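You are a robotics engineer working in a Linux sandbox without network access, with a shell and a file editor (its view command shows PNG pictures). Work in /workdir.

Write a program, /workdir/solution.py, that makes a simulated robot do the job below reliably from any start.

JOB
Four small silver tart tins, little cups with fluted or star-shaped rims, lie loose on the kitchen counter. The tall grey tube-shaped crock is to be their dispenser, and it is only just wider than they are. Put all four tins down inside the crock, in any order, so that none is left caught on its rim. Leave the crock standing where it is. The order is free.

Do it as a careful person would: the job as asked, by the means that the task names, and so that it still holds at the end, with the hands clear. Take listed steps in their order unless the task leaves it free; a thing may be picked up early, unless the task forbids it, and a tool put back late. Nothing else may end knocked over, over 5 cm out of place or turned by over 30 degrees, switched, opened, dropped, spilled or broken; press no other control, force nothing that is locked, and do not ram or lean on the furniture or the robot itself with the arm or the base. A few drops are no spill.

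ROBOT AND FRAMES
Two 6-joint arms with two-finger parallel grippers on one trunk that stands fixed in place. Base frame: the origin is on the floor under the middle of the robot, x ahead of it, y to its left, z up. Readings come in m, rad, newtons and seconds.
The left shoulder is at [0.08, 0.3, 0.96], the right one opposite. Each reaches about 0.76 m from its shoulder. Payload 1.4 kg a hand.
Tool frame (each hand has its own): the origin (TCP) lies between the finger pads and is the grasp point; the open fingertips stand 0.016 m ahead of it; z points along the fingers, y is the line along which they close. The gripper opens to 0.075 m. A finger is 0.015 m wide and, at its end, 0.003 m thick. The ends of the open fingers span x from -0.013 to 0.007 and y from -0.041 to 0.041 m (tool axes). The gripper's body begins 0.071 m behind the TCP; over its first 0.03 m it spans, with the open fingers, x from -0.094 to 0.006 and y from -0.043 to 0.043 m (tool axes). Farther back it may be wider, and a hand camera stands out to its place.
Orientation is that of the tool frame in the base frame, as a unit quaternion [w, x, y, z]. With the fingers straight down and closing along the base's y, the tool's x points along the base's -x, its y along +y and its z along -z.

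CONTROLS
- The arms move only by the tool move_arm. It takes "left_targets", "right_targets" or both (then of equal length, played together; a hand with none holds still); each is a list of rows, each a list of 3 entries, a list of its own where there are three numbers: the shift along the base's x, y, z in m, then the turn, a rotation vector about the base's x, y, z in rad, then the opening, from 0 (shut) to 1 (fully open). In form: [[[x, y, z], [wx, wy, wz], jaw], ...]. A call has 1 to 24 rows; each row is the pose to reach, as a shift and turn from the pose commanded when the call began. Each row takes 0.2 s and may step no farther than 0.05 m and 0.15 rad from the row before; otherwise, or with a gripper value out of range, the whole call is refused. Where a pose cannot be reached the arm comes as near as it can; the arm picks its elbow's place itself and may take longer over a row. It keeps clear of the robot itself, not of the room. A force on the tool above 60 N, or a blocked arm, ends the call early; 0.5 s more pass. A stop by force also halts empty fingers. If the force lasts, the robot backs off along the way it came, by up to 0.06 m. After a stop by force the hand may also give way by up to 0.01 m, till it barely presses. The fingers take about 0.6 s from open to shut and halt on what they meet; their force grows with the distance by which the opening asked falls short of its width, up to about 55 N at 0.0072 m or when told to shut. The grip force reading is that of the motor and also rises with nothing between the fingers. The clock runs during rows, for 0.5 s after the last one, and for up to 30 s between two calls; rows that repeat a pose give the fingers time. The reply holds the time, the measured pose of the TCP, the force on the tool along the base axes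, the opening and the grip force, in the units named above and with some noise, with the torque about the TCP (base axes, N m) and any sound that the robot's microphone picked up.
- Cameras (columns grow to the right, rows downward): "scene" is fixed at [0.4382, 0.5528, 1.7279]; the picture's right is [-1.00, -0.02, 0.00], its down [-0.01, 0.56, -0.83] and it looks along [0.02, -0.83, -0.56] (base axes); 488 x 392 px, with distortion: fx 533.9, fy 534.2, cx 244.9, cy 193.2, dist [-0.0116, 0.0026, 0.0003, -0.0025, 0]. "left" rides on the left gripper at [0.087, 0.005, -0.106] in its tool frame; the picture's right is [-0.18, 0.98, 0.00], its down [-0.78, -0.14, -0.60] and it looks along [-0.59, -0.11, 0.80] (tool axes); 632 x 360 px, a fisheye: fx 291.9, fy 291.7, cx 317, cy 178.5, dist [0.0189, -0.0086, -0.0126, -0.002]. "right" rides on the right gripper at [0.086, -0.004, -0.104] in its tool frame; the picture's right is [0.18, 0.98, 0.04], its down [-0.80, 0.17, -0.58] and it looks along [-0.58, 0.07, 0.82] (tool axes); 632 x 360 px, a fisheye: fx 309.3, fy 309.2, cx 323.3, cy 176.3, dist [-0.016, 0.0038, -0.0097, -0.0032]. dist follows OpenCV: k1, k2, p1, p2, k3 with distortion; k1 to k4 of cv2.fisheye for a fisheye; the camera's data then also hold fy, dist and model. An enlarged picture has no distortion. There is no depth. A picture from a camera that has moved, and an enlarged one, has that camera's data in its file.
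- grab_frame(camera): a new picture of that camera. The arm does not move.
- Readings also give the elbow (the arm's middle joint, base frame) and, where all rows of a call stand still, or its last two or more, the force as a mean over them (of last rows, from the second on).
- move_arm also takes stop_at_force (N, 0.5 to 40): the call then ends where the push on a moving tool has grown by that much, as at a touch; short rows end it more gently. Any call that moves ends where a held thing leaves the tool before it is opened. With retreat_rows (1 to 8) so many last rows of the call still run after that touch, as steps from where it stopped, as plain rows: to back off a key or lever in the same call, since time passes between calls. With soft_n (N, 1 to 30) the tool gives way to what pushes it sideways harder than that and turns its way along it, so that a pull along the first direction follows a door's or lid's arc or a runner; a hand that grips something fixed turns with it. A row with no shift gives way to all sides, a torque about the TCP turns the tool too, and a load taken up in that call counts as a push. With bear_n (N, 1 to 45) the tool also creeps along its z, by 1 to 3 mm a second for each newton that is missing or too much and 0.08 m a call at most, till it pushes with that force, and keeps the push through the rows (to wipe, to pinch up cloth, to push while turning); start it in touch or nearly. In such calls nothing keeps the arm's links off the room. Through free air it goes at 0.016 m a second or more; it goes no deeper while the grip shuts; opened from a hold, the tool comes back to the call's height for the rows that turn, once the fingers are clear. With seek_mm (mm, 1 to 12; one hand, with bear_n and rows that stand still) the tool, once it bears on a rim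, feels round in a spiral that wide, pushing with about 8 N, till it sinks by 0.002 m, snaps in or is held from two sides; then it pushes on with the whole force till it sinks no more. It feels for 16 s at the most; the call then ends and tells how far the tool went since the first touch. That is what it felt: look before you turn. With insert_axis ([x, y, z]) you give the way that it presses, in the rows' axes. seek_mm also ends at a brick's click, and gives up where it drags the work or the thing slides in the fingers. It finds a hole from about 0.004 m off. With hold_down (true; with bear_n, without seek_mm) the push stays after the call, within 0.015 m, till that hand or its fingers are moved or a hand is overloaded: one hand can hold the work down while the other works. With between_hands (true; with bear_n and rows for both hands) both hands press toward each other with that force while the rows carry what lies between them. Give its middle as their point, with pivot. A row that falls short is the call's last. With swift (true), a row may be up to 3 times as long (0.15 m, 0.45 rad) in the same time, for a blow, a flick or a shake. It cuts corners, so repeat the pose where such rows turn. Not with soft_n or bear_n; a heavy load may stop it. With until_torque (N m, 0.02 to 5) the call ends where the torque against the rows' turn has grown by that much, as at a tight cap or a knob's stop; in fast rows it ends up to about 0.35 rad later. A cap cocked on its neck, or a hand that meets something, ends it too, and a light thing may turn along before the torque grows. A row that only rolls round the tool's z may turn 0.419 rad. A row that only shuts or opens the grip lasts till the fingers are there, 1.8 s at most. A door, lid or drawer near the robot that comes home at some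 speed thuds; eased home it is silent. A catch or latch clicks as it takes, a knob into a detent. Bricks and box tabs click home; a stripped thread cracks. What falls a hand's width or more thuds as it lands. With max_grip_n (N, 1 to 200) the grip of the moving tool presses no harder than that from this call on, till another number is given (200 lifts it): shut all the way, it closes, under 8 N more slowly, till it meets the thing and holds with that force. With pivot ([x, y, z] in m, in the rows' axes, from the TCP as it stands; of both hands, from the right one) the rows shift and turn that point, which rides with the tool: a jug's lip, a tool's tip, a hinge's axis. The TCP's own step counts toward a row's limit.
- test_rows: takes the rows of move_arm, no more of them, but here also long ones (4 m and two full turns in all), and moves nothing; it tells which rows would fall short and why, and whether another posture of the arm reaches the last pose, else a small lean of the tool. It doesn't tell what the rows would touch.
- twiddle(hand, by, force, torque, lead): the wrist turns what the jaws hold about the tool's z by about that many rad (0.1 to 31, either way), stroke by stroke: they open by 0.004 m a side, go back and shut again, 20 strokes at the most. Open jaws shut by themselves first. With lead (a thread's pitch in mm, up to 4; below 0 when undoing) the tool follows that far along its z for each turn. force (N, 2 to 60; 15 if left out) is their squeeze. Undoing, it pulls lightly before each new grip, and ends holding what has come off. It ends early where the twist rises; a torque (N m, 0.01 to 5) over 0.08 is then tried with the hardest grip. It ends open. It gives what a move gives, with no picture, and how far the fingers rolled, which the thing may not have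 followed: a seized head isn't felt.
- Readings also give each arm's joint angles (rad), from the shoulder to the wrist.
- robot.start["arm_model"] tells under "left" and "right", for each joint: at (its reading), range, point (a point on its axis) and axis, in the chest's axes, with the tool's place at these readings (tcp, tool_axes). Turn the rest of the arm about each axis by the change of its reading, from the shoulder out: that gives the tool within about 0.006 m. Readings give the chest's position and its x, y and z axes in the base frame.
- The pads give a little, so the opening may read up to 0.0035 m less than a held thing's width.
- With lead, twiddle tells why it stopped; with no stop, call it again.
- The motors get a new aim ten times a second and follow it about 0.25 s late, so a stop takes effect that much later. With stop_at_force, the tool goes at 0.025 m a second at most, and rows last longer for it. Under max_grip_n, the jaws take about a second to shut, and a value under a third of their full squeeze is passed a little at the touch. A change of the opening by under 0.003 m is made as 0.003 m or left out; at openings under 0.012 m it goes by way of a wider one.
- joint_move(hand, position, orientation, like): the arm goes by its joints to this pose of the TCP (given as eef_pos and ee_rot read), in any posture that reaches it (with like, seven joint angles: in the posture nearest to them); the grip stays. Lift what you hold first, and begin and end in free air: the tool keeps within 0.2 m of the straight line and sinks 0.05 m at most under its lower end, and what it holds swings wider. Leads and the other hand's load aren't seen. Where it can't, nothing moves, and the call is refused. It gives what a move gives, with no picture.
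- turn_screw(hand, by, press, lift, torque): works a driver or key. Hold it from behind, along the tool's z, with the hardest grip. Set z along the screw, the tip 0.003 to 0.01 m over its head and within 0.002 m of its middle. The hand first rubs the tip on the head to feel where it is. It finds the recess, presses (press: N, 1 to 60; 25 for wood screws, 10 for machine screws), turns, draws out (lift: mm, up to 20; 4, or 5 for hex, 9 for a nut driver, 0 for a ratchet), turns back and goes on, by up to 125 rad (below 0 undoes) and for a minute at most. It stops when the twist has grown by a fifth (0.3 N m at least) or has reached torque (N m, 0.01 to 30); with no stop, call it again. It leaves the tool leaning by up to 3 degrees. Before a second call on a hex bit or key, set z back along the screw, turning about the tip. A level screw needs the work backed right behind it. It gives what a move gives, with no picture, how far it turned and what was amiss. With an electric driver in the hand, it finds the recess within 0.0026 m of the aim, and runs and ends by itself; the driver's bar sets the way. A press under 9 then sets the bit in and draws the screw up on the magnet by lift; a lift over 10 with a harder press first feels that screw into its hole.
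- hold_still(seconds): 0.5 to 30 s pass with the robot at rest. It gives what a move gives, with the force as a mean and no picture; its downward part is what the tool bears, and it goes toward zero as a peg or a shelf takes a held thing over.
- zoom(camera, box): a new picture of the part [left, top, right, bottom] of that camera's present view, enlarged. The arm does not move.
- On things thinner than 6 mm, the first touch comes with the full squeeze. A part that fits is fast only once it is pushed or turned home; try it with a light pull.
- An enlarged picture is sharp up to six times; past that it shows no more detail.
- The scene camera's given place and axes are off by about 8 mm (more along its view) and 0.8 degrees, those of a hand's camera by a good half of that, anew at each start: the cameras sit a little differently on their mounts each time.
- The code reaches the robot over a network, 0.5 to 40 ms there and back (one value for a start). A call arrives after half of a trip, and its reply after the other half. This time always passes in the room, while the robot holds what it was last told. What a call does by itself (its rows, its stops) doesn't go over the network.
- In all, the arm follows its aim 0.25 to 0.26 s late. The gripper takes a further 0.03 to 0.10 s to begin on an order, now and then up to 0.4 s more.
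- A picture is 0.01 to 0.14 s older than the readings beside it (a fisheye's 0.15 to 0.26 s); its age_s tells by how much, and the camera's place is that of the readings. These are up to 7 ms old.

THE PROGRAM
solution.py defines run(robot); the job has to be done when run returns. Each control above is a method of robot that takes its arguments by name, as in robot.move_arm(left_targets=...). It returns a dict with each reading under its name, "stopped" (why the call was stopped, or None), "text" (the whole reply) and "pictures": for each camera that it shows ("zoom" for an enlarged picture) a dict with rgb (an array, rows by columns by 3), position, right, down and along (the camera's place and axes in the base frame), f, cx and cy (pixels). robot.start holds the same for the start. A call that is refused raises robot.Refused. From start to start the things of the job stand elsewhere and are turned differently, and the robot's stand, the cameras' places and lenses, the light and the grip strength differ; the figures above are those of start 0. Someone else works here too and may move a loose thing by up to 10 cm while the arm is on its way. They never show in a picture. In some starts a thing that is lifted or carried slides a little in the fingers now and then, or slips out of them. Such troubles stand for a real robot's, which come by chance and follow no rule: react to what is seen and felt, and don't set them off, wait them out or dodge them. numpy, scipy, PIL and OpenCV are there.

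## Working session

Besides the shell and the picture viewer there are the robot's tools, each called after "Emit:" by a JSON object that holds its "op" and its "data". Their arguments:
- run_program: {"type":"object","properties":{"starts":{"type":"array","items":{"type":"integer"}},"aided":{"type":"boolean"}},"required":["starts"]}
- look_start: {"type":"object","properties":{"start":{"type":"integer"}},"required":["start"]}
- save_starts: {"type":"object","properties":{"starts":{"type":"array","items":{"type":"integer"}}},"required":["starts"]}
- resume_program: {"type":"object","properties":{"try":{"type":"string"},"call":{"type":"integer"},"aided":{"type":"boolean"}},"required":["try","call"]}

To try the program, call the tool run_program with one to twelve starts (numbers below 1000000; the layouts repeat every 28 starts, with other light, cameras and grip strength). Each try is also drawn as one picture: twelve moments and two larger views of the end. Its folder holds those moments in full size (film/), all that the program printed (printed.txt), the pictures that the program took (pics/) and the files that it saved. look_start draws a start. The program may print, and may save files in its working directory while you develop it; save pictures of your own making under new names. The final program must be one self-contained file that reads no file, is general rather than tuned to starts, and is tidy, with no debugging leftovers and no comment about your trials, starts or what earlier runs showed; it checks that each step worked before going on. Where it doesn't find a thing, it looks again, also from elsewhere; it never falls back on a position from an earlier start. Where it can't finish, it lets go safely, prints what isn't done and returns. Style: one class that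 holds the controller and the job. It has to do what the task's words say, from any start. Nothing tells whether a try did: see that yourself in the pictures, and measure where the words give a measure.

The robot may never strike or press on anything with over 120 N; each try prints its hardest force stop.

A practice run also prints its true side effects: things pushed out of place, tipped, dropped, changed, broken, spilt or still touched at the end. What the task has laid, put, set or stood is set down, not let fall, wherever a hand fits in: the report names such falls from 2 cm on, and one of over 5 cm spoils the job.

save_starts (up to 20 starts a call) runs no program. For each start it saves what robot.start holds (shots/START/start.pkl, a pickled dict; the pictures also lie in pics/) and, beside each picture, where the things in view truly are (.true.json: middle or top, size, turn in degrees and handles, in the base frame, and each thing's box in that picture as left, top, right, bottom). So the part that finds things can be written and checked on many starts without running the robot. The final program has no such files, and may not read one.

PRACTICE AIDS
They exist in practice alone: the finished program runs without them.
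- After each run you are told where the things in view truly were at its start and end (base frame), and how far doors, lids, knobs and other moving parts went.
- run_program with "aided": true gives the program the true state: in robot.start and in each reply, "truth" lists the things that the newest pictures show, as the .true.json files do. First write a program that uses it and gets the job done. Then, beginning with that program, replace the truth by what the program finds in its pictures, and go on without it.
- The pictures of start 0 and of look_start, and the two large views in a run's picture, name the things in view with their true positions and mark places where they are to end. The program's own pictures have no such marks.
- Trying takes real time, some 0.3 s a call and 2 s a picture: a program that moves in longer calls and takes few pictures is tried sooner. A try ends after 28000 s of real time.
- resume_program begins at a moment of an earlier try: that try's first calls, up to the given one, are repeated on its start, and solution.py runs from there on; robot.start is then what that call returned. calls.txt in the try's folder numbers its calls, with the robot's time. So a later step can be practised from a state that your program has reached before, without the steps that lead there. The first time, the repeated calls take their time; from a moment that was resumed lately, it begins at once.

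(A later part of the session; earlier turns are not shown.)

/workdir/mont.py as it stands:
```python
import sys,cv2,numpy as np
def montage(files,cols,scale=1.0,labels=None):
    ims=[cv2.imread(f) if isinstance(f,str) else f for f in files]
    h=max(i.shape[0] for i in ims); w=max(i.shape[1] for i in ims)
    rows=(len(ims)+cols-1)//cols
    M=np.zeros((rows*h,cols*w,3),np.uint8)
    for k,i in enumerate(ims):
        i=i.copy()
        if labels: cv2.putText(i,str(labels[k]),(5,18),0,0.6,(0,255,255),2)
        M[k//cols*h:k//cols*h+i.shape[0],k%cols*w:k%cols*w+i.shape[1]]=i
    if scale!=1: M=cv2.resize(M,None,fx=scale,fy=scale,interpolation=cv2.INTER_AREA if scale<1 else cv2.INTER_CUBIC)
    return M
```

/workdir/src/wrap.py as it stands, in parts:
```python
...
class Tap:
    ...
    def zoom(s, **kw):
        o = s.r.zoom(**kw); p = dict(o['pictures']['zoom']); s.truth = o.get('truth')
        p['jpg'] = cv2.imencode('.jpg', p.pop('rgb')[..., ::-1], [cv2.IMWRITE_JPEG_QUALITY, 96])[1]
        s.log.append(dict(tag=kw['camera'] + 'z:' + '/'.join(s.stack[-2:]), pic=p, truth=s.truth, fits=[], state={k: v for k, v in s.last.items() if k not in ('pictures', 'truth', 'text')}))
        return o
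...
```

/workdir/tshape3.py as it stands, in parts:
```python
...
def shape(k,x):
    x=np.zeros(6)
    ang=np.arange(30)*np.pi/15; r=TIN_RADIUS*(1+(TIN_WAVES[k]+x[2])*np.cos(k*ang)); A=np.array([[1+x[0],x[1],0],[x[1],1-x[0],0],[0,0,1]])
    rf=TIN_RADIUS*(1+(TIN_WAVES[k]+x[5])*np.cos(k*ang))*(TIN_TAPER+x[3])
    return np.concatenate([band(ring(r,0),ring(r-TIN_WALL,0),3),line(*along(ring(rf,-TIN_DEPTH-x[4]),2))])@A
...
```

View /workdir/runs/032_start2801/film.png

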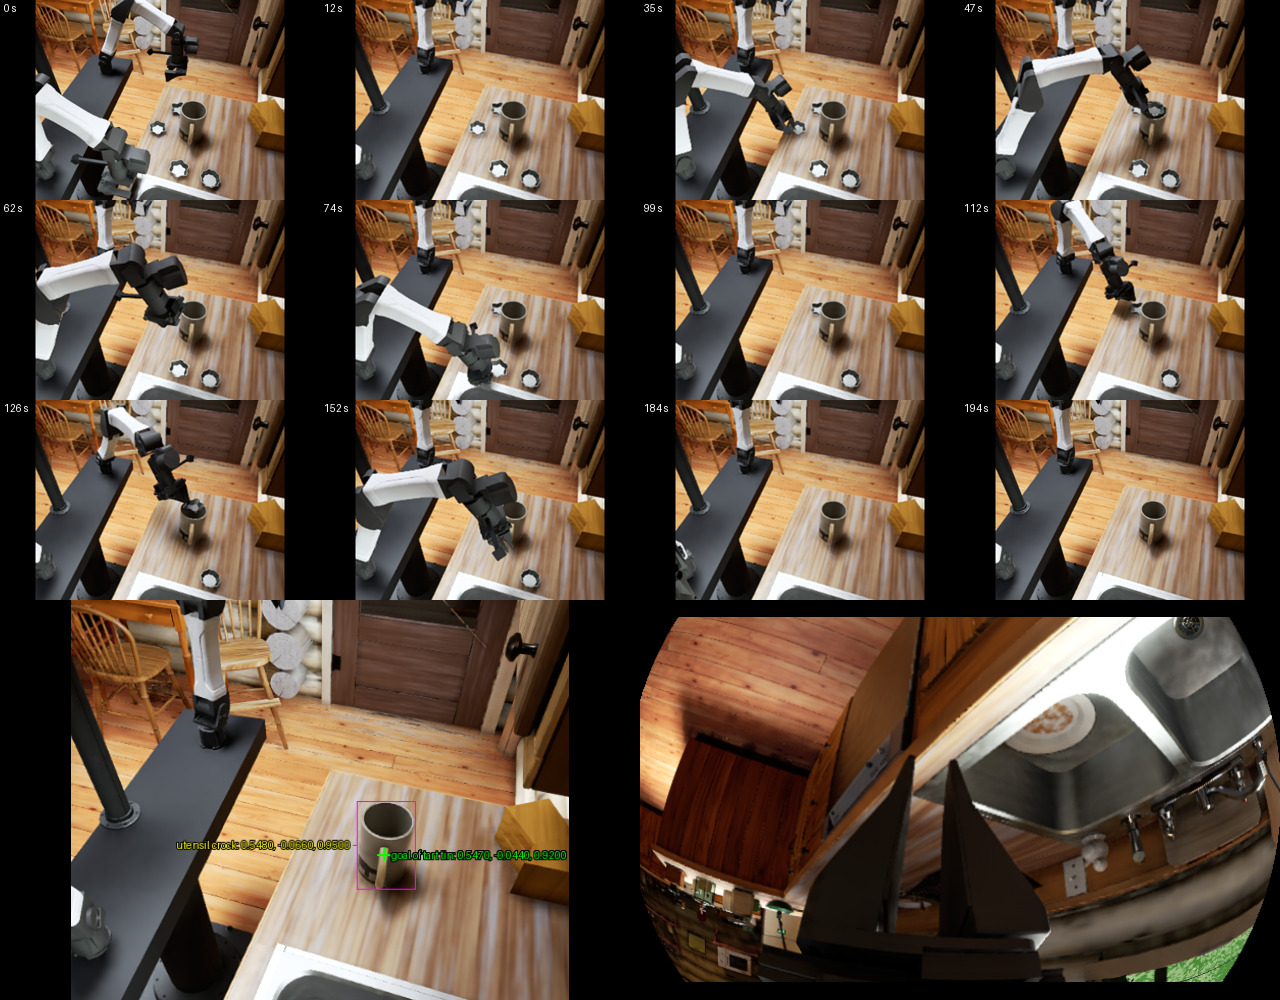

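```bash
cd /workdir && cmp solution.py src/main.py && cat > lastpics.py <<'E'
import sys,glob,json,cv2,numpy as np
from mont import montage
ims=[];lab=[]
for d in sys.argv[1:]:
    F=[f for f in sorted(glob.glob(f'runs/{d}/pics/*zoom.png'))]
    hand=[f for f in F if (lambda s:s[0]==s[1])(cv2.imread(f).shape)]
    for f in hand[-2:]:
        im=cv2.imread(f); h=im.shape[0]; im=im[:h*6//10,h//5:h*4//5]
        ims.append(np.uint8(255*(cv2.resize(im,(300,300),interpolation=cv2.INTER_AREA)/255)**0.7)); lab.append(d[9:]+' '+f[-12:-9])
cv2.imwrite('v/z.jpg',montage(ims,6,1,lab))
E
python3 lastpics.py 032_start2800 032_start2801 032_start2805
```

```text
(no output)
```

View /workdir/v/z.jpg

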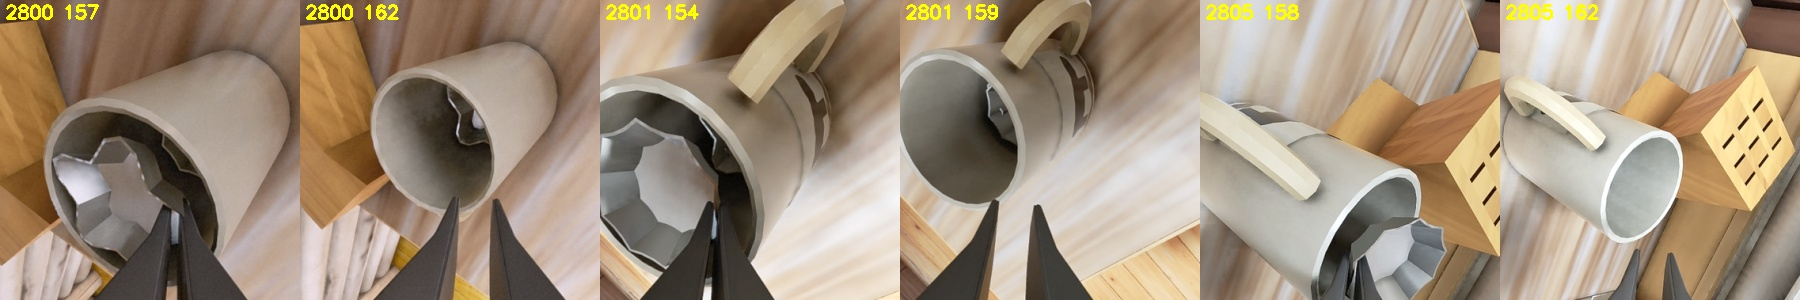

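Emit:
{"op": "run_program", "data": {"starts": [2812,2813,2814,2815,2816,2817,2818,2819]}}

```text
start 2812: the program ran to its end; ended at 167 s after 153 calls; force stops 0; side effects: none; picture: runs/033_start2812/film.png
truly, at the start (base frame, m): tart tin middle [0.584, -0.181, 0.853], turned 26.0 degrees; utensil crock middle [0.713, -0.012, 0.908], turned 68.0 degrees; tart tin middle [0.695, -0.197, 0.853], turned -40.0 degrees; tart tin middle [0.505, 0.042, 0.853], turned -77.0 degrees; tart tin middle [0.484, -0.086, 0.853], turned 7.0 degrees; candle drawer middle [0.62, -0.019, 0.727], slid to 0.0 (shut 0.0, open 0.334)
truly, at the end (base frame, m): tart tin middle [0.693, -0.007, 0.859], turned 27.0 degrees; utensil crock middle [0.713, -0.012, 0.908], turned 68.0 degrees; tart tin middle [0.692, -0.001, 0.88], turned -109.0 degrees; tart tin middle [0.693, -0.008, 0.868], turned -108.0 degrees; tart tin middle [0.694, -0.005, 0.888], turned -15.0 degrees
truly, parts that move: candle drawer slides from 0 (shut) to 334 (open) mm: 0 at the start, 0 to 0 on the way, 0 at the end; drinking water tap turns from 0 (shut) to 50 (open) degrees: -0 at the start, -0 to -0 on the way, -0 at the end; hot tap turns from 0 (shut) to 70 (open) degrees: 0 at the start, 0 to 0 on the way, 0 at the end; faucet spout turns from 0 (shut) to 92 (open) degrees: 0 at the start, 0 to 0 on the way, 0 at the end
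All four tins are down inside the crock.

start 2813: the program ran to its end; ended at 182 s after 158 calls; force stops 0; side effects: none; picture: runs/033_start2813/film.png
truly, at the start (base frame, m): tart tin middle [0.512, -0.213, 0.881], turned 135.0 degrees; utensil crock middle [0.65, 0.024, 0.942], turned -83.0 degrees; tart tin middle [0.63, -0.176, 0.881], turned -84.0 degrees; tart tin middle [0.489, 0.116, 0.881], turned -53.0 degrees; tart tin middle [0.484, -0.053, 0.881], turned 131.0 degrees; candle drawer middle [0.623, -0.058, 0.75], slid to 0.0 (shut 0.0, open 0.347)
truly, at the end (base frame, m): tart tin middle [0.667, 0.03, 0.91], turned 165.0 degrees; utensil crock middle [0.65, 0.024, 0.942], turned -83.0 degrees; tart tin middle [0.675, 0.028, 0.92], turned -60.0 degrees; tart tin middle [0.668, 0.03, 0.888], turned -65.0 degrees; tart tin middle [0.663, 0.032, 0.901], turned 158.0 degrees
truly, parts that move: candle drawer slides from 0 (shut) to 347 (open) mm: 0 at the start, 0 to 0 on the way, 0 at the end; paper towel roll turns from 0 (shut) to 360 (open) degrees: 0 at the start, 0 to 0 on the way, 0 at the end; drinking water tap turns from 0 (shut) to 50 (open) degrees: -0 at the start, -0 to -0 on the way, -0 at the end
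All four tins are down inside the crock.

start 2814: the program ran to its end; ended at 195 s after 162 calls; force stops 0; side effects: none; picture: runs/033_start2814/film.png
truly, at the start (base frame, m): tart tin middle [0.51, -0.16, 0.887], turned -171.0 degrees; utensil crock middle [0.571, 0.061, 0.947], turned -179.0 degrees; tart tin middle [0.665, -0.07, 0.887], turned 30.0 degrees; tart tin middle [0.48, 0.191, 0.887], turned -1.0 degrees; tart tin middle [0.466, -0.052, 0.887], turned 29.0 degrees; candle drawer middle [0.59, 0.051, 0.756], slid to 0.0 (shut 0.0, open 0.346); slotted wooden block middle [0.758, 0.187, 0.968], turned 29.0 degrees
truly, at the end (base frame, m): tart tin middle [0.566, 0.036, 0.904], turned -161.0 degrees; utensil crock middle [0.568, 0.059, 0.947], turned -179.0 degrees; tart tin middle [0.566, 0.036, 0.894], turned -27.0 degrees; tart tin middle [0.566, 0.035, 0.913], turned 22.0 degrees
truly, parts that move: candle drawer slides from 0 (shut) to 346 (open) mm: 0 at the start, 0 to 0 on the way, 0 at the end; paper towel roll turns from 0 (shut) to 360 (open) degrees: -0 at the start, -0 to -0 on the way, -0 at the end; hot tap turns from 0 (shut) to 70 (open) degrees: 0 at the start, 0 to 0 on the way, 0 at the end; faucet spout turns from 0 (shut) to 92 (open) degrees: 0 at the start, 0 to 0 on the way, 0 at the end
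All four tins are down inside the crock.

start 2815: the program ran to its end; ended at 174 s after 152 calls; force stops 0; side effects: none; picture: runs/033_start2815/film.png
truly, at the start (base frame, m): tart tin middle [0.518, -0.176, 0.838], turned 6.0 degrees; utensil crock middle [0.613, 0.059, 0.897], turned -107.0 degrees; tart tin middle [0.654, -0.147, 0.838], turned 133.0 degrees; tart tin middle [0.459, 0.11, 0.838], turned -37.0 degrees; tart tin middle [0.501, -0.057, 0.838], turned 67.0 degrees; candle drawer middle [0.596, 0.046, 0.713], slid to 0.0 (shut 0.0, open 0.331)
truly, at the end (base frame, m): tart tin middle [0.631, 0.05, 0.855], turned 33.0 degrees; utensil crock middle [0.613, 0.059, 0.897], turned -107.0 degrees; tart tin middle [0.633, 0.05, 0.873], turned 134.0 degrees; tart tin middle [0.631, 0.05, 0.846], turned -12.0 degrees; tart tin middle [0.632, 0.05, 0.864], turned 87.0 degrees
truly, parts that move: candle drawer slides from 0 (shut) to 331 (open) mm: 0 at the start, 0 to 0 on the way, 0 at the end; paper towel roll turns from 0 (shut) to 360 (open) degrees: -0 at the start, -0 to -0 on the way, -0 at the end; drinking water tap turns from 0 (shut) to 50 (open) degrees: -0 at the start, -0 to -0 on the way, -0 at the end; faucet spout turns from 0 (shut) to 92 (open) degrees: 0 at the start, 0 to 0 on the way, 0 at the end; hot tap turns from 0 (shut) to 70 (open) degrees: 0 at the start, 0 to 0 on the way, 0 at the end
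All four tins are down inside the crock.

start 2816: the program ran to its end; ended at 187 s after 163 calls; force stops 0; side effects: none; picture: runs/033_start2816/film.png
truly, at the start (base frame, m): tart tin middle [0.544, -0.033, 0.866], turned -165.0 degrees; utensil crock middle [0.599, 0.142, 0.922], turned -165.0 degrees; tart tin middle [0.646, -0.045, 0.866], turned 169.0 degrees; tart tin middle [0.463, 0.229, 0.866], turned -177.0 degrees; tart tin middle [0.432, 0.026, 0.866], turned 82.0 degrees; candle drawer middle [0.572, 0.138, 0.739], slid to 0.0 (shut 0.0, open 0.337)
truly, at the end (base frame, m): tart tin middle [0.609, 0.125, 0.89], turned -176.0 degrees; utensil crock middle [0.599, 0.142, 0.922], turned -165.0 degrees; tart tin middle [0.608, 0.125, 0.898], turned -140.0 degrees; tart tin middle [0.609, 0.125, 0.873], turned -120.0 degrees; tart tin middle [0.609, 0.125, 0.881], turned 95.0 degrees
truly, parts that move: candle drawer slides from 0 (shut) to 337 (open) mm: 0 at the start, 0 to 0 on the way, 0 at the end; drinking water tap turns from 0 (shut) to 50 (open) degrees: -0 at the start, -0 to -0 on the way, -0 at the end; faucet spout turns from 0 (shut) to 92 (open) degrees: 0 at the start, 0 to 0 on the way, 0 at the end; hot tap turns from 0 (shut) to 70 (open) degrees: 0 at the start, 0 to 0 on the way, 0 at the end; paper towel roll turns from 0 (shut) to 360 (open) degrees: 0 at the start, 0 to 0 on the way, 0 at the end
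All four tins are down inside the crock.

start 2817: the program ran to its end; ended at 183 s after 160 calls; force stops 0; side effects: none; picture: runs/033_start2817/film.png
truly, at the start (base frame, m): tart tin middle [0.577, -0.149, 0.86], turned -168.0 degrees; utensil crock middle [0.663, 0.103, 0.919], turned 3.0 degrees; tart tin middle [0.667, -0.092, 0.86], turned -169.0 degrees; tart tin middle [0.463, 0.188, 0.86], turned -9.0 degrees; tart tin middle [0.481, 0.011, 0.86], turned 63.0 degrees; candle drawer middle [0.59, 0.045, 0.733], slid to 0.0 (shut 0.0, open 0.334)
truly, at the end (base frame, m): tart tin middle [0.662, 0.122, 0.886], turned -134.0 degrees; utensil crock middle [0.663, 0.103, 0.919], turned 3.0 degrees; tart tin middle [0.661, 0.122, 0.896], turned -180.0 degrees; tart tin middle [0.663, 0.123, 0.877], turned -45.0 degrees; tart tin middle [0.663, 0.123, 0.867], turned 89.0 degrees
truly, parts that move: candle drawer slides from 0 (shut) to 334 (open) mm: 0 at the start, 0 to 0 on the way, 0 at the end; paper towel roll turns from 0 (shut) to 360 (open) degrees: 0 at the start, 0 to 0 on the way, 0 at the end; drinking water tap turns from 0 (shut) to 50 (open) degrees: -0 at the start, -0 to -0 on the way, -0 at the end; hot tap turns from 0 (shut) to 70 (open) degrees: 0 at the start, 0 to 0 on the way, 0 at the end
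All four tins are down inside the crock.

start 2818: the program ran to its end; ended at 172 s after 152 calls; force stops 0; side effects: none; picture: runs/033_start2818/film.png
truly, at the start (base frame, m): tart tin middle [0.531, -0.177, 0.886], turned -149.0 degrees; utensil crock middle [0.642, -0.043, 0.944], turned 8.0 degrees; tart tin middle [0.632, -0.203, 0.886], turned -89.0 degrees; tart tin middle [0.445, 0.126, 0.886], turned -164.0 degrees; tart tin middle [0.519, -0.02, 0.886], turned 27.0 degrees; candle drawer middle [0.563, -0.028, 0.756], slid to 0.0 (shut 0.0, open 0.343)
truly, at the end (base frame, m): tart tin middle [0.635, -0.026, 0.902], turned -144.0 degrees; utensil crock middle [0.642, -0.043, 0.944], turned 8.0 degrees; tart tin middle [0.636, -0.026, 0.92], turned -64.0 degrees; tart tin middle [0.637, -0.026, 0.911], turned 170.0 degrees; tart tin middle [0.635, -0.026, 0.893], turned 37.0 degrees
truly, parts that move: candle drawer slides from 0 (shut) to 343 (open) mm: 0 at the start, 0 to 0 on the way, 0 at the end; drinking water tap turns from 0 (shut) to 50 (open) degrees: -0 at the start, -0 to -0 on the way, -0 at the end; paper towel roll turns from 0 (shut) to 360 (open) degrees: -0 at the start, -0 to -0 on the way, -0 at the end; hot tap turns from 0 (shut) to 70 (open) degrees: 0 at the start, 0 to 0 on the way, 0 at the end; faucet spout turns from 0 (shut) to 92 (open) degrees: 0 at the start, 0 to 0 on the way, 0 at the end
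All four tins are down inside the crock.

start 2819: the program ran to its end; ended at 207 s after 171 calls; force stops 0; side effects: none; picture: runs/033_start2819/film.png
truly, at the start (base frame, m): tart tin middle [0.531, -0.049, 0.882], turned 18.0 degrees; utensil crock middle [0.653, 0.045, 0.939], turned 176.0 degrees; tart tin middle [0.649, -0.153, 0.882], turned -79.0 degrees; tart tin middle [0.538, 0.21, 0.882], turned -85.0 degrees; tart tin middle [0.494, 0.094, 0.882], turned 46.0 degrees; candle drawer middle [0.643, 0.055, 0.753], slid to 0.0 (shut 0.0, open 0.343)
truly, at the end (base frame, m): tart tin middle [0.652, 0.022, 0.91], turned 36.0 degrees; utensil crock middle [0.653, 0.045, 0.939], turned 176.0 degrees; tart tin middle [0.653, 0.023, 0.919], turned -58.0 degrees; tart tin middle [0.647, 0.026, 0.889], turned -41.0 degrees; tart tin middle [0.64, 0.029, 0.903], turned 51.0 degrees
truly, parts that move: candle drawer slides from 0 (shut) to 343 (open) mm: 0 at the start, 0 to 0 on the way, 0 at the end; drinking water tap turns from 0 (shut) to 50 (open) degrees: -0 at the start, -0 to -0 on the way, -0 at the end; hot tap turns from 0 (shut) to 70 (open) degrees: 0 at the start, 0 to 0 on the way, 0 at the end; faucet spout turns from 0 (shut) to 92 (open) degrees: 0 at the start, 0 to 0 on the way, 0 at the end; paper towel roll turns from 0 (shut) to 360 (open) degrees: 0 at the start, 0 to 0 on the way, 0 at the end
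All four tins are down inside the crock.
```

Emit:
{"op": "run_program", "data": {"starts": [2820,2821,2822,2823,2824,2825,2826,2827]}}

```text
start 2820: the program ran to its end; ended at 243 s after 218 calls; force stops 0; side effects: none; picture: runs/034_start2820/film.png
truly, at the start (base frame, m): tart tin middle [0.715, -0.064, 0.877], turned -50.0 degrees; utensil crock middle [0.672, 0.111, 0.934], turned -24.0 degrees; tart tin middle [0.781, 0.01, 0.877], turned -53.0 degrees; tart tin middle [0.484, 0.136, 0.877], turned 51.0 degrees; tart tin middle [0.615, -0.091, 0.877], turned 151.0 degrees; candle drawer middle [0.587, 0.08, 0.75], slid to 0.0 (shut 0.0, open 0.34); slotted wooden block middle [0.727, 0.28, 0.961], turned 27.0 degrees
truly, at the end (base frame, m): tart tin middle [0.676, 0.128, 0.902], turned -86.0 degrees; utensil crock middle [0.672, 0.111, 0.934], turned -24.0 degrees; tart tin middle [0.678, 0.128, 0.911], turned -78.0 degrees; tart tin middle [0.676, 0.129, 0.884], turned 47.0 degrees; tart tin middle [0.676, 0.129, 0.893], turned 92.0 degrees
truly, parts that move: candle drawer slides from 0 (shut) to 340 (open) mm: 0 at the start, 0 to 0 on the way, 0 at the end; paper towel roll turns from 0 (shut) to 360 (open) degrees: 0 at the start, 0 to 0 on the way, 0 at the end; drinking water tap turns from 0 (shut) to 50 (open) degrees: -0 at the start, -0 to -0 on the way, -0 at the end; hot tap turns from 0 (shut) to 70 (open) degrees: 0 at the start, 0 to 0 on the way, 0 at the end; faucet spout turns from 0 (shut) to 92 (open) degrees: 0 at the start, 0 to 0 on the way, 0 at the end
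All four tins are down inside the crock.

start 2821: the program ran to its end; ended at 195 s after 165 calls; force stops 0; side effects: none; picture: runs/034_start2821/film.png
truly, at the start (base frame, m): tart tin middle [0.564, -0.151, 0.89], turned 28.0 degrees; utensil crock middle [0.609, 0.0, 0.951], turned -169.0 degrees; tart tin middle [0.661, -0.214, 0.89], turned 167.0 degrees; tart tin middle [0.57, 0.135, 0.89], turned -35.0 degrees; tart tin middle [0.455, -0.01, 0.89], turned -32.0 degrees; candle drawer middle [0.588, -0.027, 0.759], slid to 0.0 (shut 0.0, open 0.346)
truly, at the end (base frame, m): tart tin middle [0.612, -0.019, 0.897], turned -6.0 degrees; utensil crock middle [0.609, 0.0, 0.951], turned -169.0 degrees; tart tin middle [0.611, -0.02, 0.907], turned 173.0 degrees; tart tin middle [0.611, -0.019, 0.917], turned -54.0 degrees; tart tin middle [0.614, -0.02, 0.927], turned -32.0 degrees
truly, parts that move: candle drawer slides from 0 (shut) to 346 (open) mm: 0 at the start, 0 to 0 on the way, 0 at the end; drinking water tap turns from 0 (shut) to 50 (open) degrees: -0 at the start, -0 to -0 on the way, -0 at the end; paper towel roll turns from 0 (shut) to 360 (open) degrees: -0 at the start, -0 to -0 on the way, -0 at the end; hot tap turns from 0 (shut) to 70 (open) degrees: 0 at the start, 0 to 0 on the way, 0 at the end; faucet spout turns from 0 (shut) to 92 (open) degrees: 0 at the start, 0 to 0 on the way, 0 at the end
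All four tins are down inside the crock.

start 2822: the program ran to its end; ended at 172 s after 149 calls; force stops 0; side effects: none; picture: runs/034_start2822/film.png
truly, at the start (base frame, m): tart tin middle [0.479, -0.093, 0.88], turned -94.0 degrees; utensil crock middle [0.604, 0.081, 0.938], turned 66.0 degrees; tart tin middle [0.59, -0.071, 0.88], turned -4.0 degrees; tart tin middle [0.422, 0.227, 0.88], turned -155.0 degrees; tart tin middle [0.431, -0.006, 0.88], turned 150.0 degrees; candle drawer middle [0.554, 0.061, 0.751], slid to 0.0 (shut 0.0, open 0.341)
truly, at the end (base frame, m): tart tin middle [0.58, 0.089, 0.905], turned -63.0 degrees; utensil crock middle [0.604, 0.081, 0.938], turned 66.0 degrees; tart tin middle [0.58, 0.086, 0.914], turned 17.0 degrees; tart tin middle [0.579, 0.089, 0.896], turned -153.0 degrees; tart tin middle [0.579, 0.088, 0.887], turned 162.0 degrees
truly, parts that move: candle drawer slides from 0 (shut) to 341 (open) mm: 0 at the start, 0 to 0 on the way, 0 at the end; paper towel roll turns from 0 (shut) to 360 (open) degrees: -0 at the start, -0 to -0 on the way, -0 at the end; drinking water tap turns from 0 (shut) to 50 (open) degrees: -0 at the start, -0 to -0 on the way, -0 at the end
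All four tins are down inside the crock.

start 2823: the program ran to its end; ended at 207 s after 194 calls; force stops 0; side effects: none; picture: runs/034_start2823/film.png
truly, at the start (base frame, m): tart tin middle [0.51, -0.074, 0.857], turned 25.0 degrees; utensil crock middle [0.633, 0.118, 0.914], turned -73.0 degrees; tart tin middle [0.708, -0.065, 0.857], turned 70.0 degrees; tart tin middle [0.485, 0.145, 0.857], turned 38.0 degrees; tart tin middle [0.479, 0.026, 0.857], turned -78.0 degrees; candle drawer middle [0.623, 0.083, 0.73], slid to 0.0 (shut 0.0, open 0.337); slotted wooden block middle [0.787, 0.222, 0.945], turned -8.0 degrees
truly, at the end (base frame, m): tart tin middle [0.654, 0.12, 0.885], turned 48.0 degrees; utensil crock middle [0.632, 0.117, 0.914], turned -72.0 degrees; tart tin middle [0.649, 0.122, 0.893], turned 92.0 degrees; tart tin middle [0.65, 0.124, 0.864], turned 2.0 degrees; tart tin middle [0.65, 0.125, 0.873], turned -43.0 degrees
truly, parts that move: candle drawer slides from 0 (shut) to 337 (open) mm: 0 at the start, 0 to 0 on the way, 0 at the end; paper towel roll turns from 0 (shut) to 360 (open) degrees: -0 at the start, -0 to -0 on the way, -0 at the end; drinking water tap turns from 0 (shut) to 50 (open) degrees: -0 at the start, -0 to -0 on the way, -0 at the end; faucet spout turns from 0 (shut) to 92 (open) degrees: 0 at the start, 0 to 0 on the way, 0 at the end; hot tap turns from 0 (shut) to 70 (open) degrees: 0 at the start, 0 to 0 on the way, 0 at the end
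All four tins are down inside the crock.

start 2824: the program ran to its end; ended at 186 s after 170 calls; force stops 0; side effects: none; picture: runs/034_start2824/film.png
truly, at the start (base frame, m): tart tin middle [0.567, -0.226, 0.887], turned -90.0 degrees; utensil crock middle [0.655, -0.058, 0.947], turned 172.0 degrees; tart tin middle [0.647, -0.234, 0.887], turned -154.0 degrees; tart tin middle [0.478, 0.026, 0.887], turned -155.0 degrees; tart tin middle [0.428, -0.1, 0.887], turned 129.0 degrees; candle drawer middle [0.584, -0.014, 0.756], slid to 0.0 (shut 0.0, open 0.347)
truly, at the end (base frame, m): tart tin middle [0.648, -0.084, 0.894], turned -66.0 degrees; utensil crock middle [0.655, -0.058, 0.947], turned 172.0 degrees; tart tin middle [0.65, -0.084, 0.923], turned -137.0 degrees; tart tin middle [0.644, -0.085, 0.906], turned -156.0 degrees; tart tin middle [0.647, -0.084, 0.915], turned 123.0 degrees
truly, parts that move: candle drawer slides from 0 (shut) to 347 (open) mm: 0 at the start, 0 to 0 on the way, 0 at the end; paper towel roll turns from 0 (shut) to 360 (open) degrees: 0 at the start, 0 to 0 on the way, 0 at the end; drinking water tap turns from 0 (shut) to 50 (open) degrees: -0 at the start, -0 to -0 on the way, -0 at the end; faucet spout turns from 0 (shut) to 92 (open) degrees: 0 at the start, 0 to 0 on the way, 0 at the end; hot tap turns from 0 (shut) to 70 (open) degrees: 0 at the start, 0 to 0 on the way, 0 at the end
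All four tins are down inside the crock.

start 2825: the program ran to its end; ended at 189 s after 164 calls; force stops 0; side effects: none; picture: runs/034_start2825/film.png
truly, at the start (base frame, m): tart tin middle [0.442, -0.147, 0.874], turned 143.0 degrees; utensil crock middle [0.597, 0.035, 0.931], turned -28.0 degrees; tart tin middle [0.591, -0.18, 0.874], turned 41.0 degrees; tart tin middle [0.462, 0.133, 0.874], turned 9.0 degrees; tart tin middle [0.442, 0.035, 0.874], turned -15.0 degrees; candle drawer middle [0.583, -0.004, 0.746], slid to 0.0 (shut 0.0, open 0.342); slotted wooden block middle [0.755, 0.091, 0.955], turned -48.0 degrees; drinking water tap middle [0.81, -0.439, 0.918], turned to -0.0 degrees (shut 0.0, open 50.0)
truly, at the end (base frame, m): tart tin middle [0.606, 0.051, 0.899], turned 176.0 degrees; utensil crock middle [0.597, 0.035, 0.931], turned -28.0 degrees; tart tin middle [0.607, 0.051, 0.907], turned 54.0 degrees; tart tin middle [0.605, 0.05, 0.89], turned 6.0 degrees; tart tin middle [0.606, 0.05, 0.881], turned 6.0 degrees
truly, parts that move: candle drawer slides from 0 (shut) to 342 (open) mm: 0 at the start, 0 to 0 on the way, 0 at the end; drinking water tap turns from 0 (shut) to 50 (open) degrees: -0 at the start, -0 to -0 on the way, -0 at the end; paper towel roll turns from 0 (shut) to 360 (open) degrees: 0 at the start, 0 to 0 on the way, 0 at the end
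All four tins are down inside the crock.

start 2826: the program ran to its end; ended at 184 s after 156 calls; force stops 0; side effects: none; picture: runs/034_start2826/film.png
truly, at the start (base frame, m): tart tin middle [0.437, -0.241, 0.885], turned -15.0 degrees; utensil crock middle [0.576, -0.05, 0.943], turned 35.0 degrees; tart tin middle [0.572, -0.191, 0.885], turned -177.0 degrees; tart tin middle [0.572, 0.104, 0.885], turned 166.0 degrees; tart tin middle [0.41, -0.105, 0.885], turned -165.0 degrees; candle drawer middle [0.555, -0.031, 0.755], slid to 0.0 (shut 0.0, open 0.345)
truly, at the end (base frame, m): tart tin middle [0.562, -0.034, 0.902], turned 2.0 degrees; utensil crock middle [0.576, -0.05, 0.943], turned 35.0 degrees; tart tin middle [0.562, -0.035, 0.911], turned -175.0 degrees; tart tin middle [0.563, -0.036, 0.92], turned -176.0 degrees; tart tin middle [0.562, -0.034, 0.892], turned -131.0 degrees
truly, parts that move: candle drawer slides from 0 (shut) to 345 (open) mm: 0 at the start, 0 to 0 on the way, 0 at the end; paper towel roll turns from 0 (shut) to 360 (open) degrees: -0 at the start, -0 to -0 on the way, -0 at the end; drinking water tap turns from 0 (shut) to 50 (open) degrees: -0 at the start, -0 to -0 on the way, -0 at the end
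All four tins are down inside the crock.

start 2827: the program ran to its end; ended at 187 s after 162 calls; force stops 0; side effects: none; picture: runs/034_start2827/film.png
truly, at the start (base frame, m): tart tin middle [0.436, -0.175, 0.842], turned 119.0 degrees; utensil crock middle [0.566, 0.038, 0.897], turned 80.0 degrees; tart tin middle [0.569, -0.131, 0.842], turned 126.0 degrees; tart tin middle [0.524, 0.143, 0.842], turned -110.0 degrees; tart tin middle [0.407, 0.015, 0.842], turned 135.0 degrees; candle drawer middle [0.56, 0.021, 0.717], slid to 0.0 (shut 0.0, open 0.333); drinking water tap middle [0.764, -0.41, 0.884], turned to -0.0 degrees (shut 0.0, open 50.0); faucet spout middle [0.743, -0.545, 0.9], turned to 0.0 degrees (shut 0.0, open 92.0)
truly, at the end (base frame, m): tart tin middle [0.546, 0.04, 0.849], turned 128.0 degrees; utensil crock middle [0.566, 0.038, 0.897], turned 80.0 degrees; tart tin middle [0.546, 0.04, 0.857], turned 164.0 degrees; tart tin middle [0.546, 0.04, 0.873], turned -108.0 degrees; tart tin middle [0.546, 0.04, 0.865], turned 154.0 degrees
truly, parts that move: candle drawer slides from 0 (shut) to 333 (open) mm: 0 at the start, 0 to 0 on the way, 0 at the end; drinking water tap turns from 0 (shut) to 50 (open) degrees: -0 at the start, -0 to -0 on the way, -0 at the end; faucet spout turns from 0 (shut) to 92 (open) degrees: 0 at the start, 0 to 0 on the way, 0 at the end; hot tap turns from 0 (shut) to 70 (open) degrees: 0 at the start, 0 to 0 on the way, 0 at the end; paper towel roll turns from 0 (shut) to 360 (open) degrees: -0 at the start, -0 to -0 on the way, -0 at the end
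All four tins are down inside the crock.
```

```bash
cd /workdir && python3 lastpics.py 033_start2814 && python3 - <<'E'
import glob,cv2,numpy as np
from mont import montage
ims=[];lab=[]
for d in sorted(glob.glob('runs/03[234]_*')):
    im=cv2.imread(sorted(glob.glob(d+'/film/*.png'))[-1]); ims.append(cv2.resize(im,(250,200),interpolation=cv2.INTER_AREA)); lab.append(d[-4:])
M=montage(ims,7,1,lab); z=cv2.imread('v/z.jpg'); z=z[:,:M.shape[1]]; z=np.pad(z,((0,0),(0,M.shape[1]-z.shape[1]),(0,0)))
cv2.imwrite('v/ends.jpg',np.vstack([M,z]))
E
cat runs/03[234]_*/printed.txt | sort | uniq -c; cmp solution.py runs/034_start2827/solution.py && echo "solution.py is the tested file"; grep -nE "#" solution.py | cut -c1-125; grep -nE "print\(|open\(|truth|debug" solution.py
```

```text
     28 All four tins are down inside the crock.
solution.py is the tested file
18:# The middle and the half sizes of the area in front of the robot where things are looked for.
21:# Shapes, in tin widths. A thing's kind is the number of lobes of its rim.
28:# A finger's outline in the tool frame, from its root over the tip and back, with the jaws shut.
31:# Balls (x, y, z, radius) that cover the fingers, the gripper, the wrist and the camera.
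35:# The point between the fingertips that pinches a tin's wall.
37:# The middle of what a hand's camera sees past the fingers.
40:# Openings of the jaws.
43:# Tilts of the fingers from straight down: along a tin's wall, the most for a safe pinch, the most of all.
45:# Margins to an arm's limits, as spare() gives them.
47:# How far a command lies off a free hand, for sag and friction.
52:# Qualities of a match.
59:# Geometry
121:# Models. An edge is a point, the point across from it if it is a band (else the same), and a direction.
175:# Pictures
377:# Arms
481:    # Moving
573:    # Looking with the scene camera
635:    # Looking with the hands' cameras
721:    # Planning
770:    # The job
910:            print(f"Trouble at {self.readings['time']:.0f} s: {trouble}")
924:            print("All four tins are down inside the crock.")
927:            print(f"Not done: {self.inside} of {TIN_COUNT} tins were seen to go into the crock; {rest}.")
```

View /workdir/v/ends.jpg

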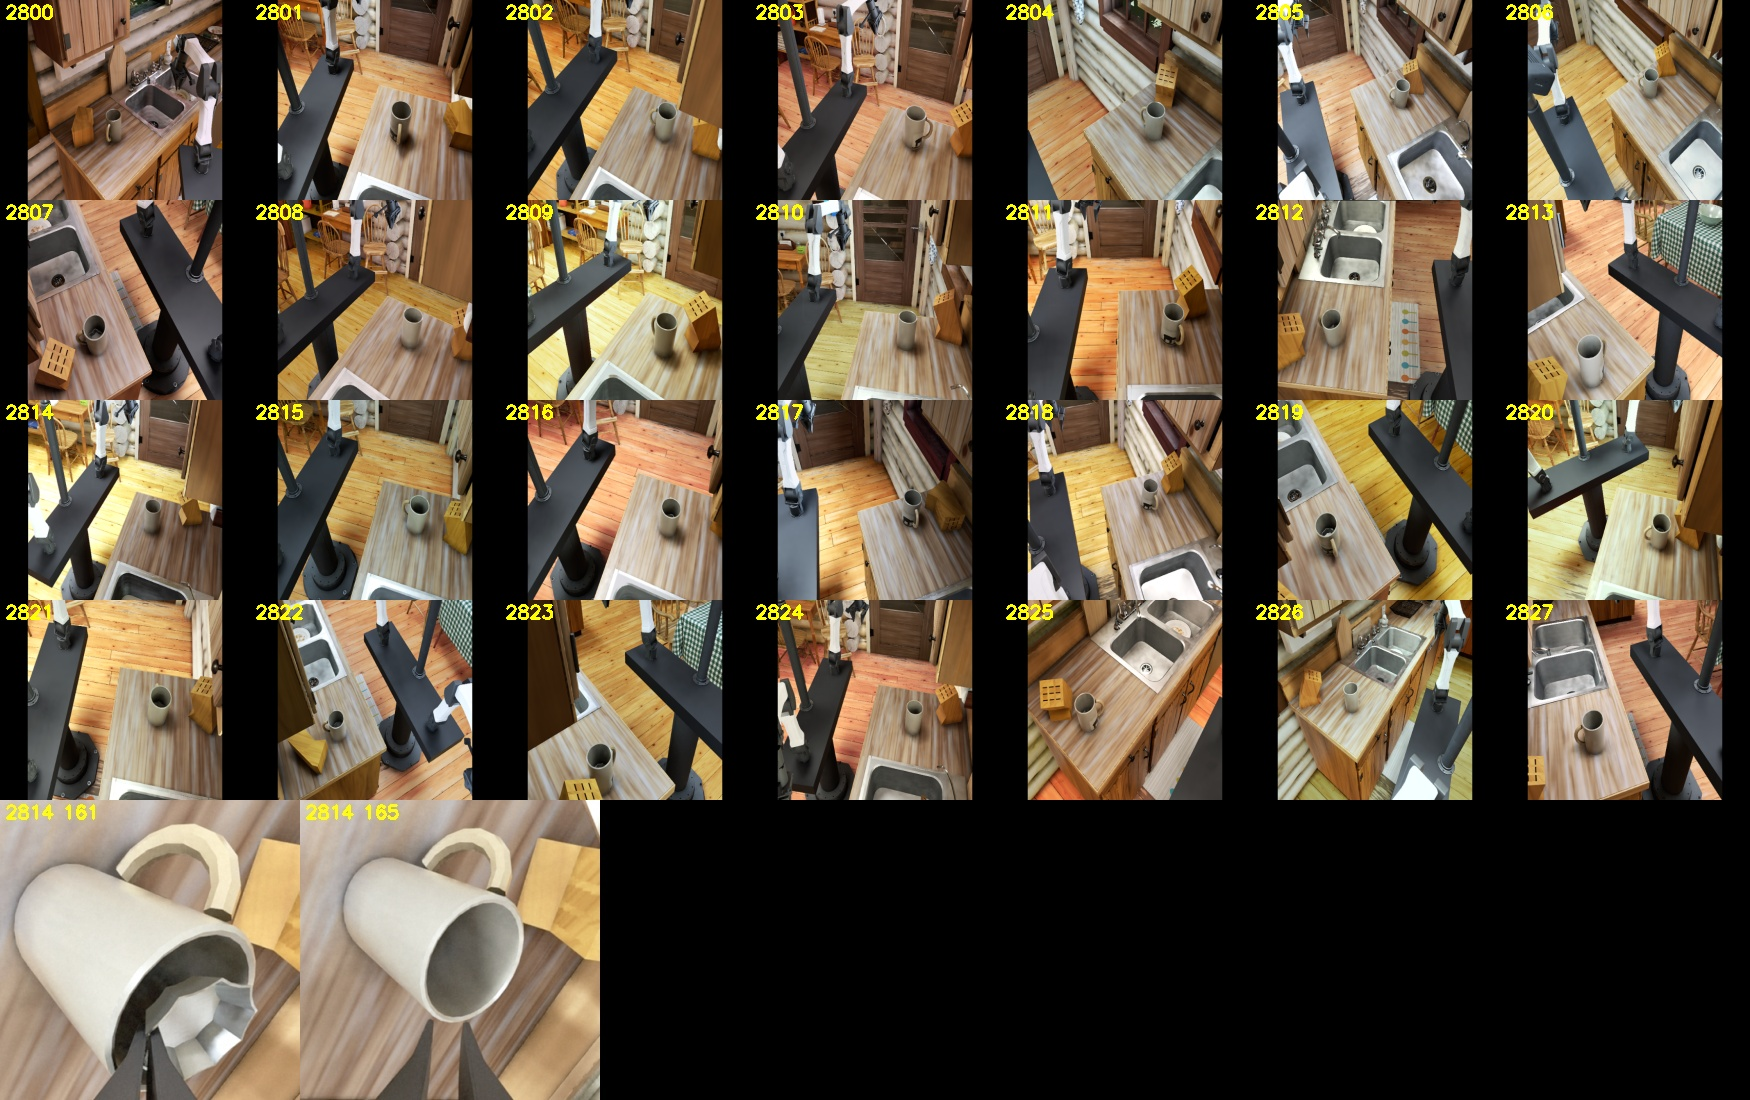

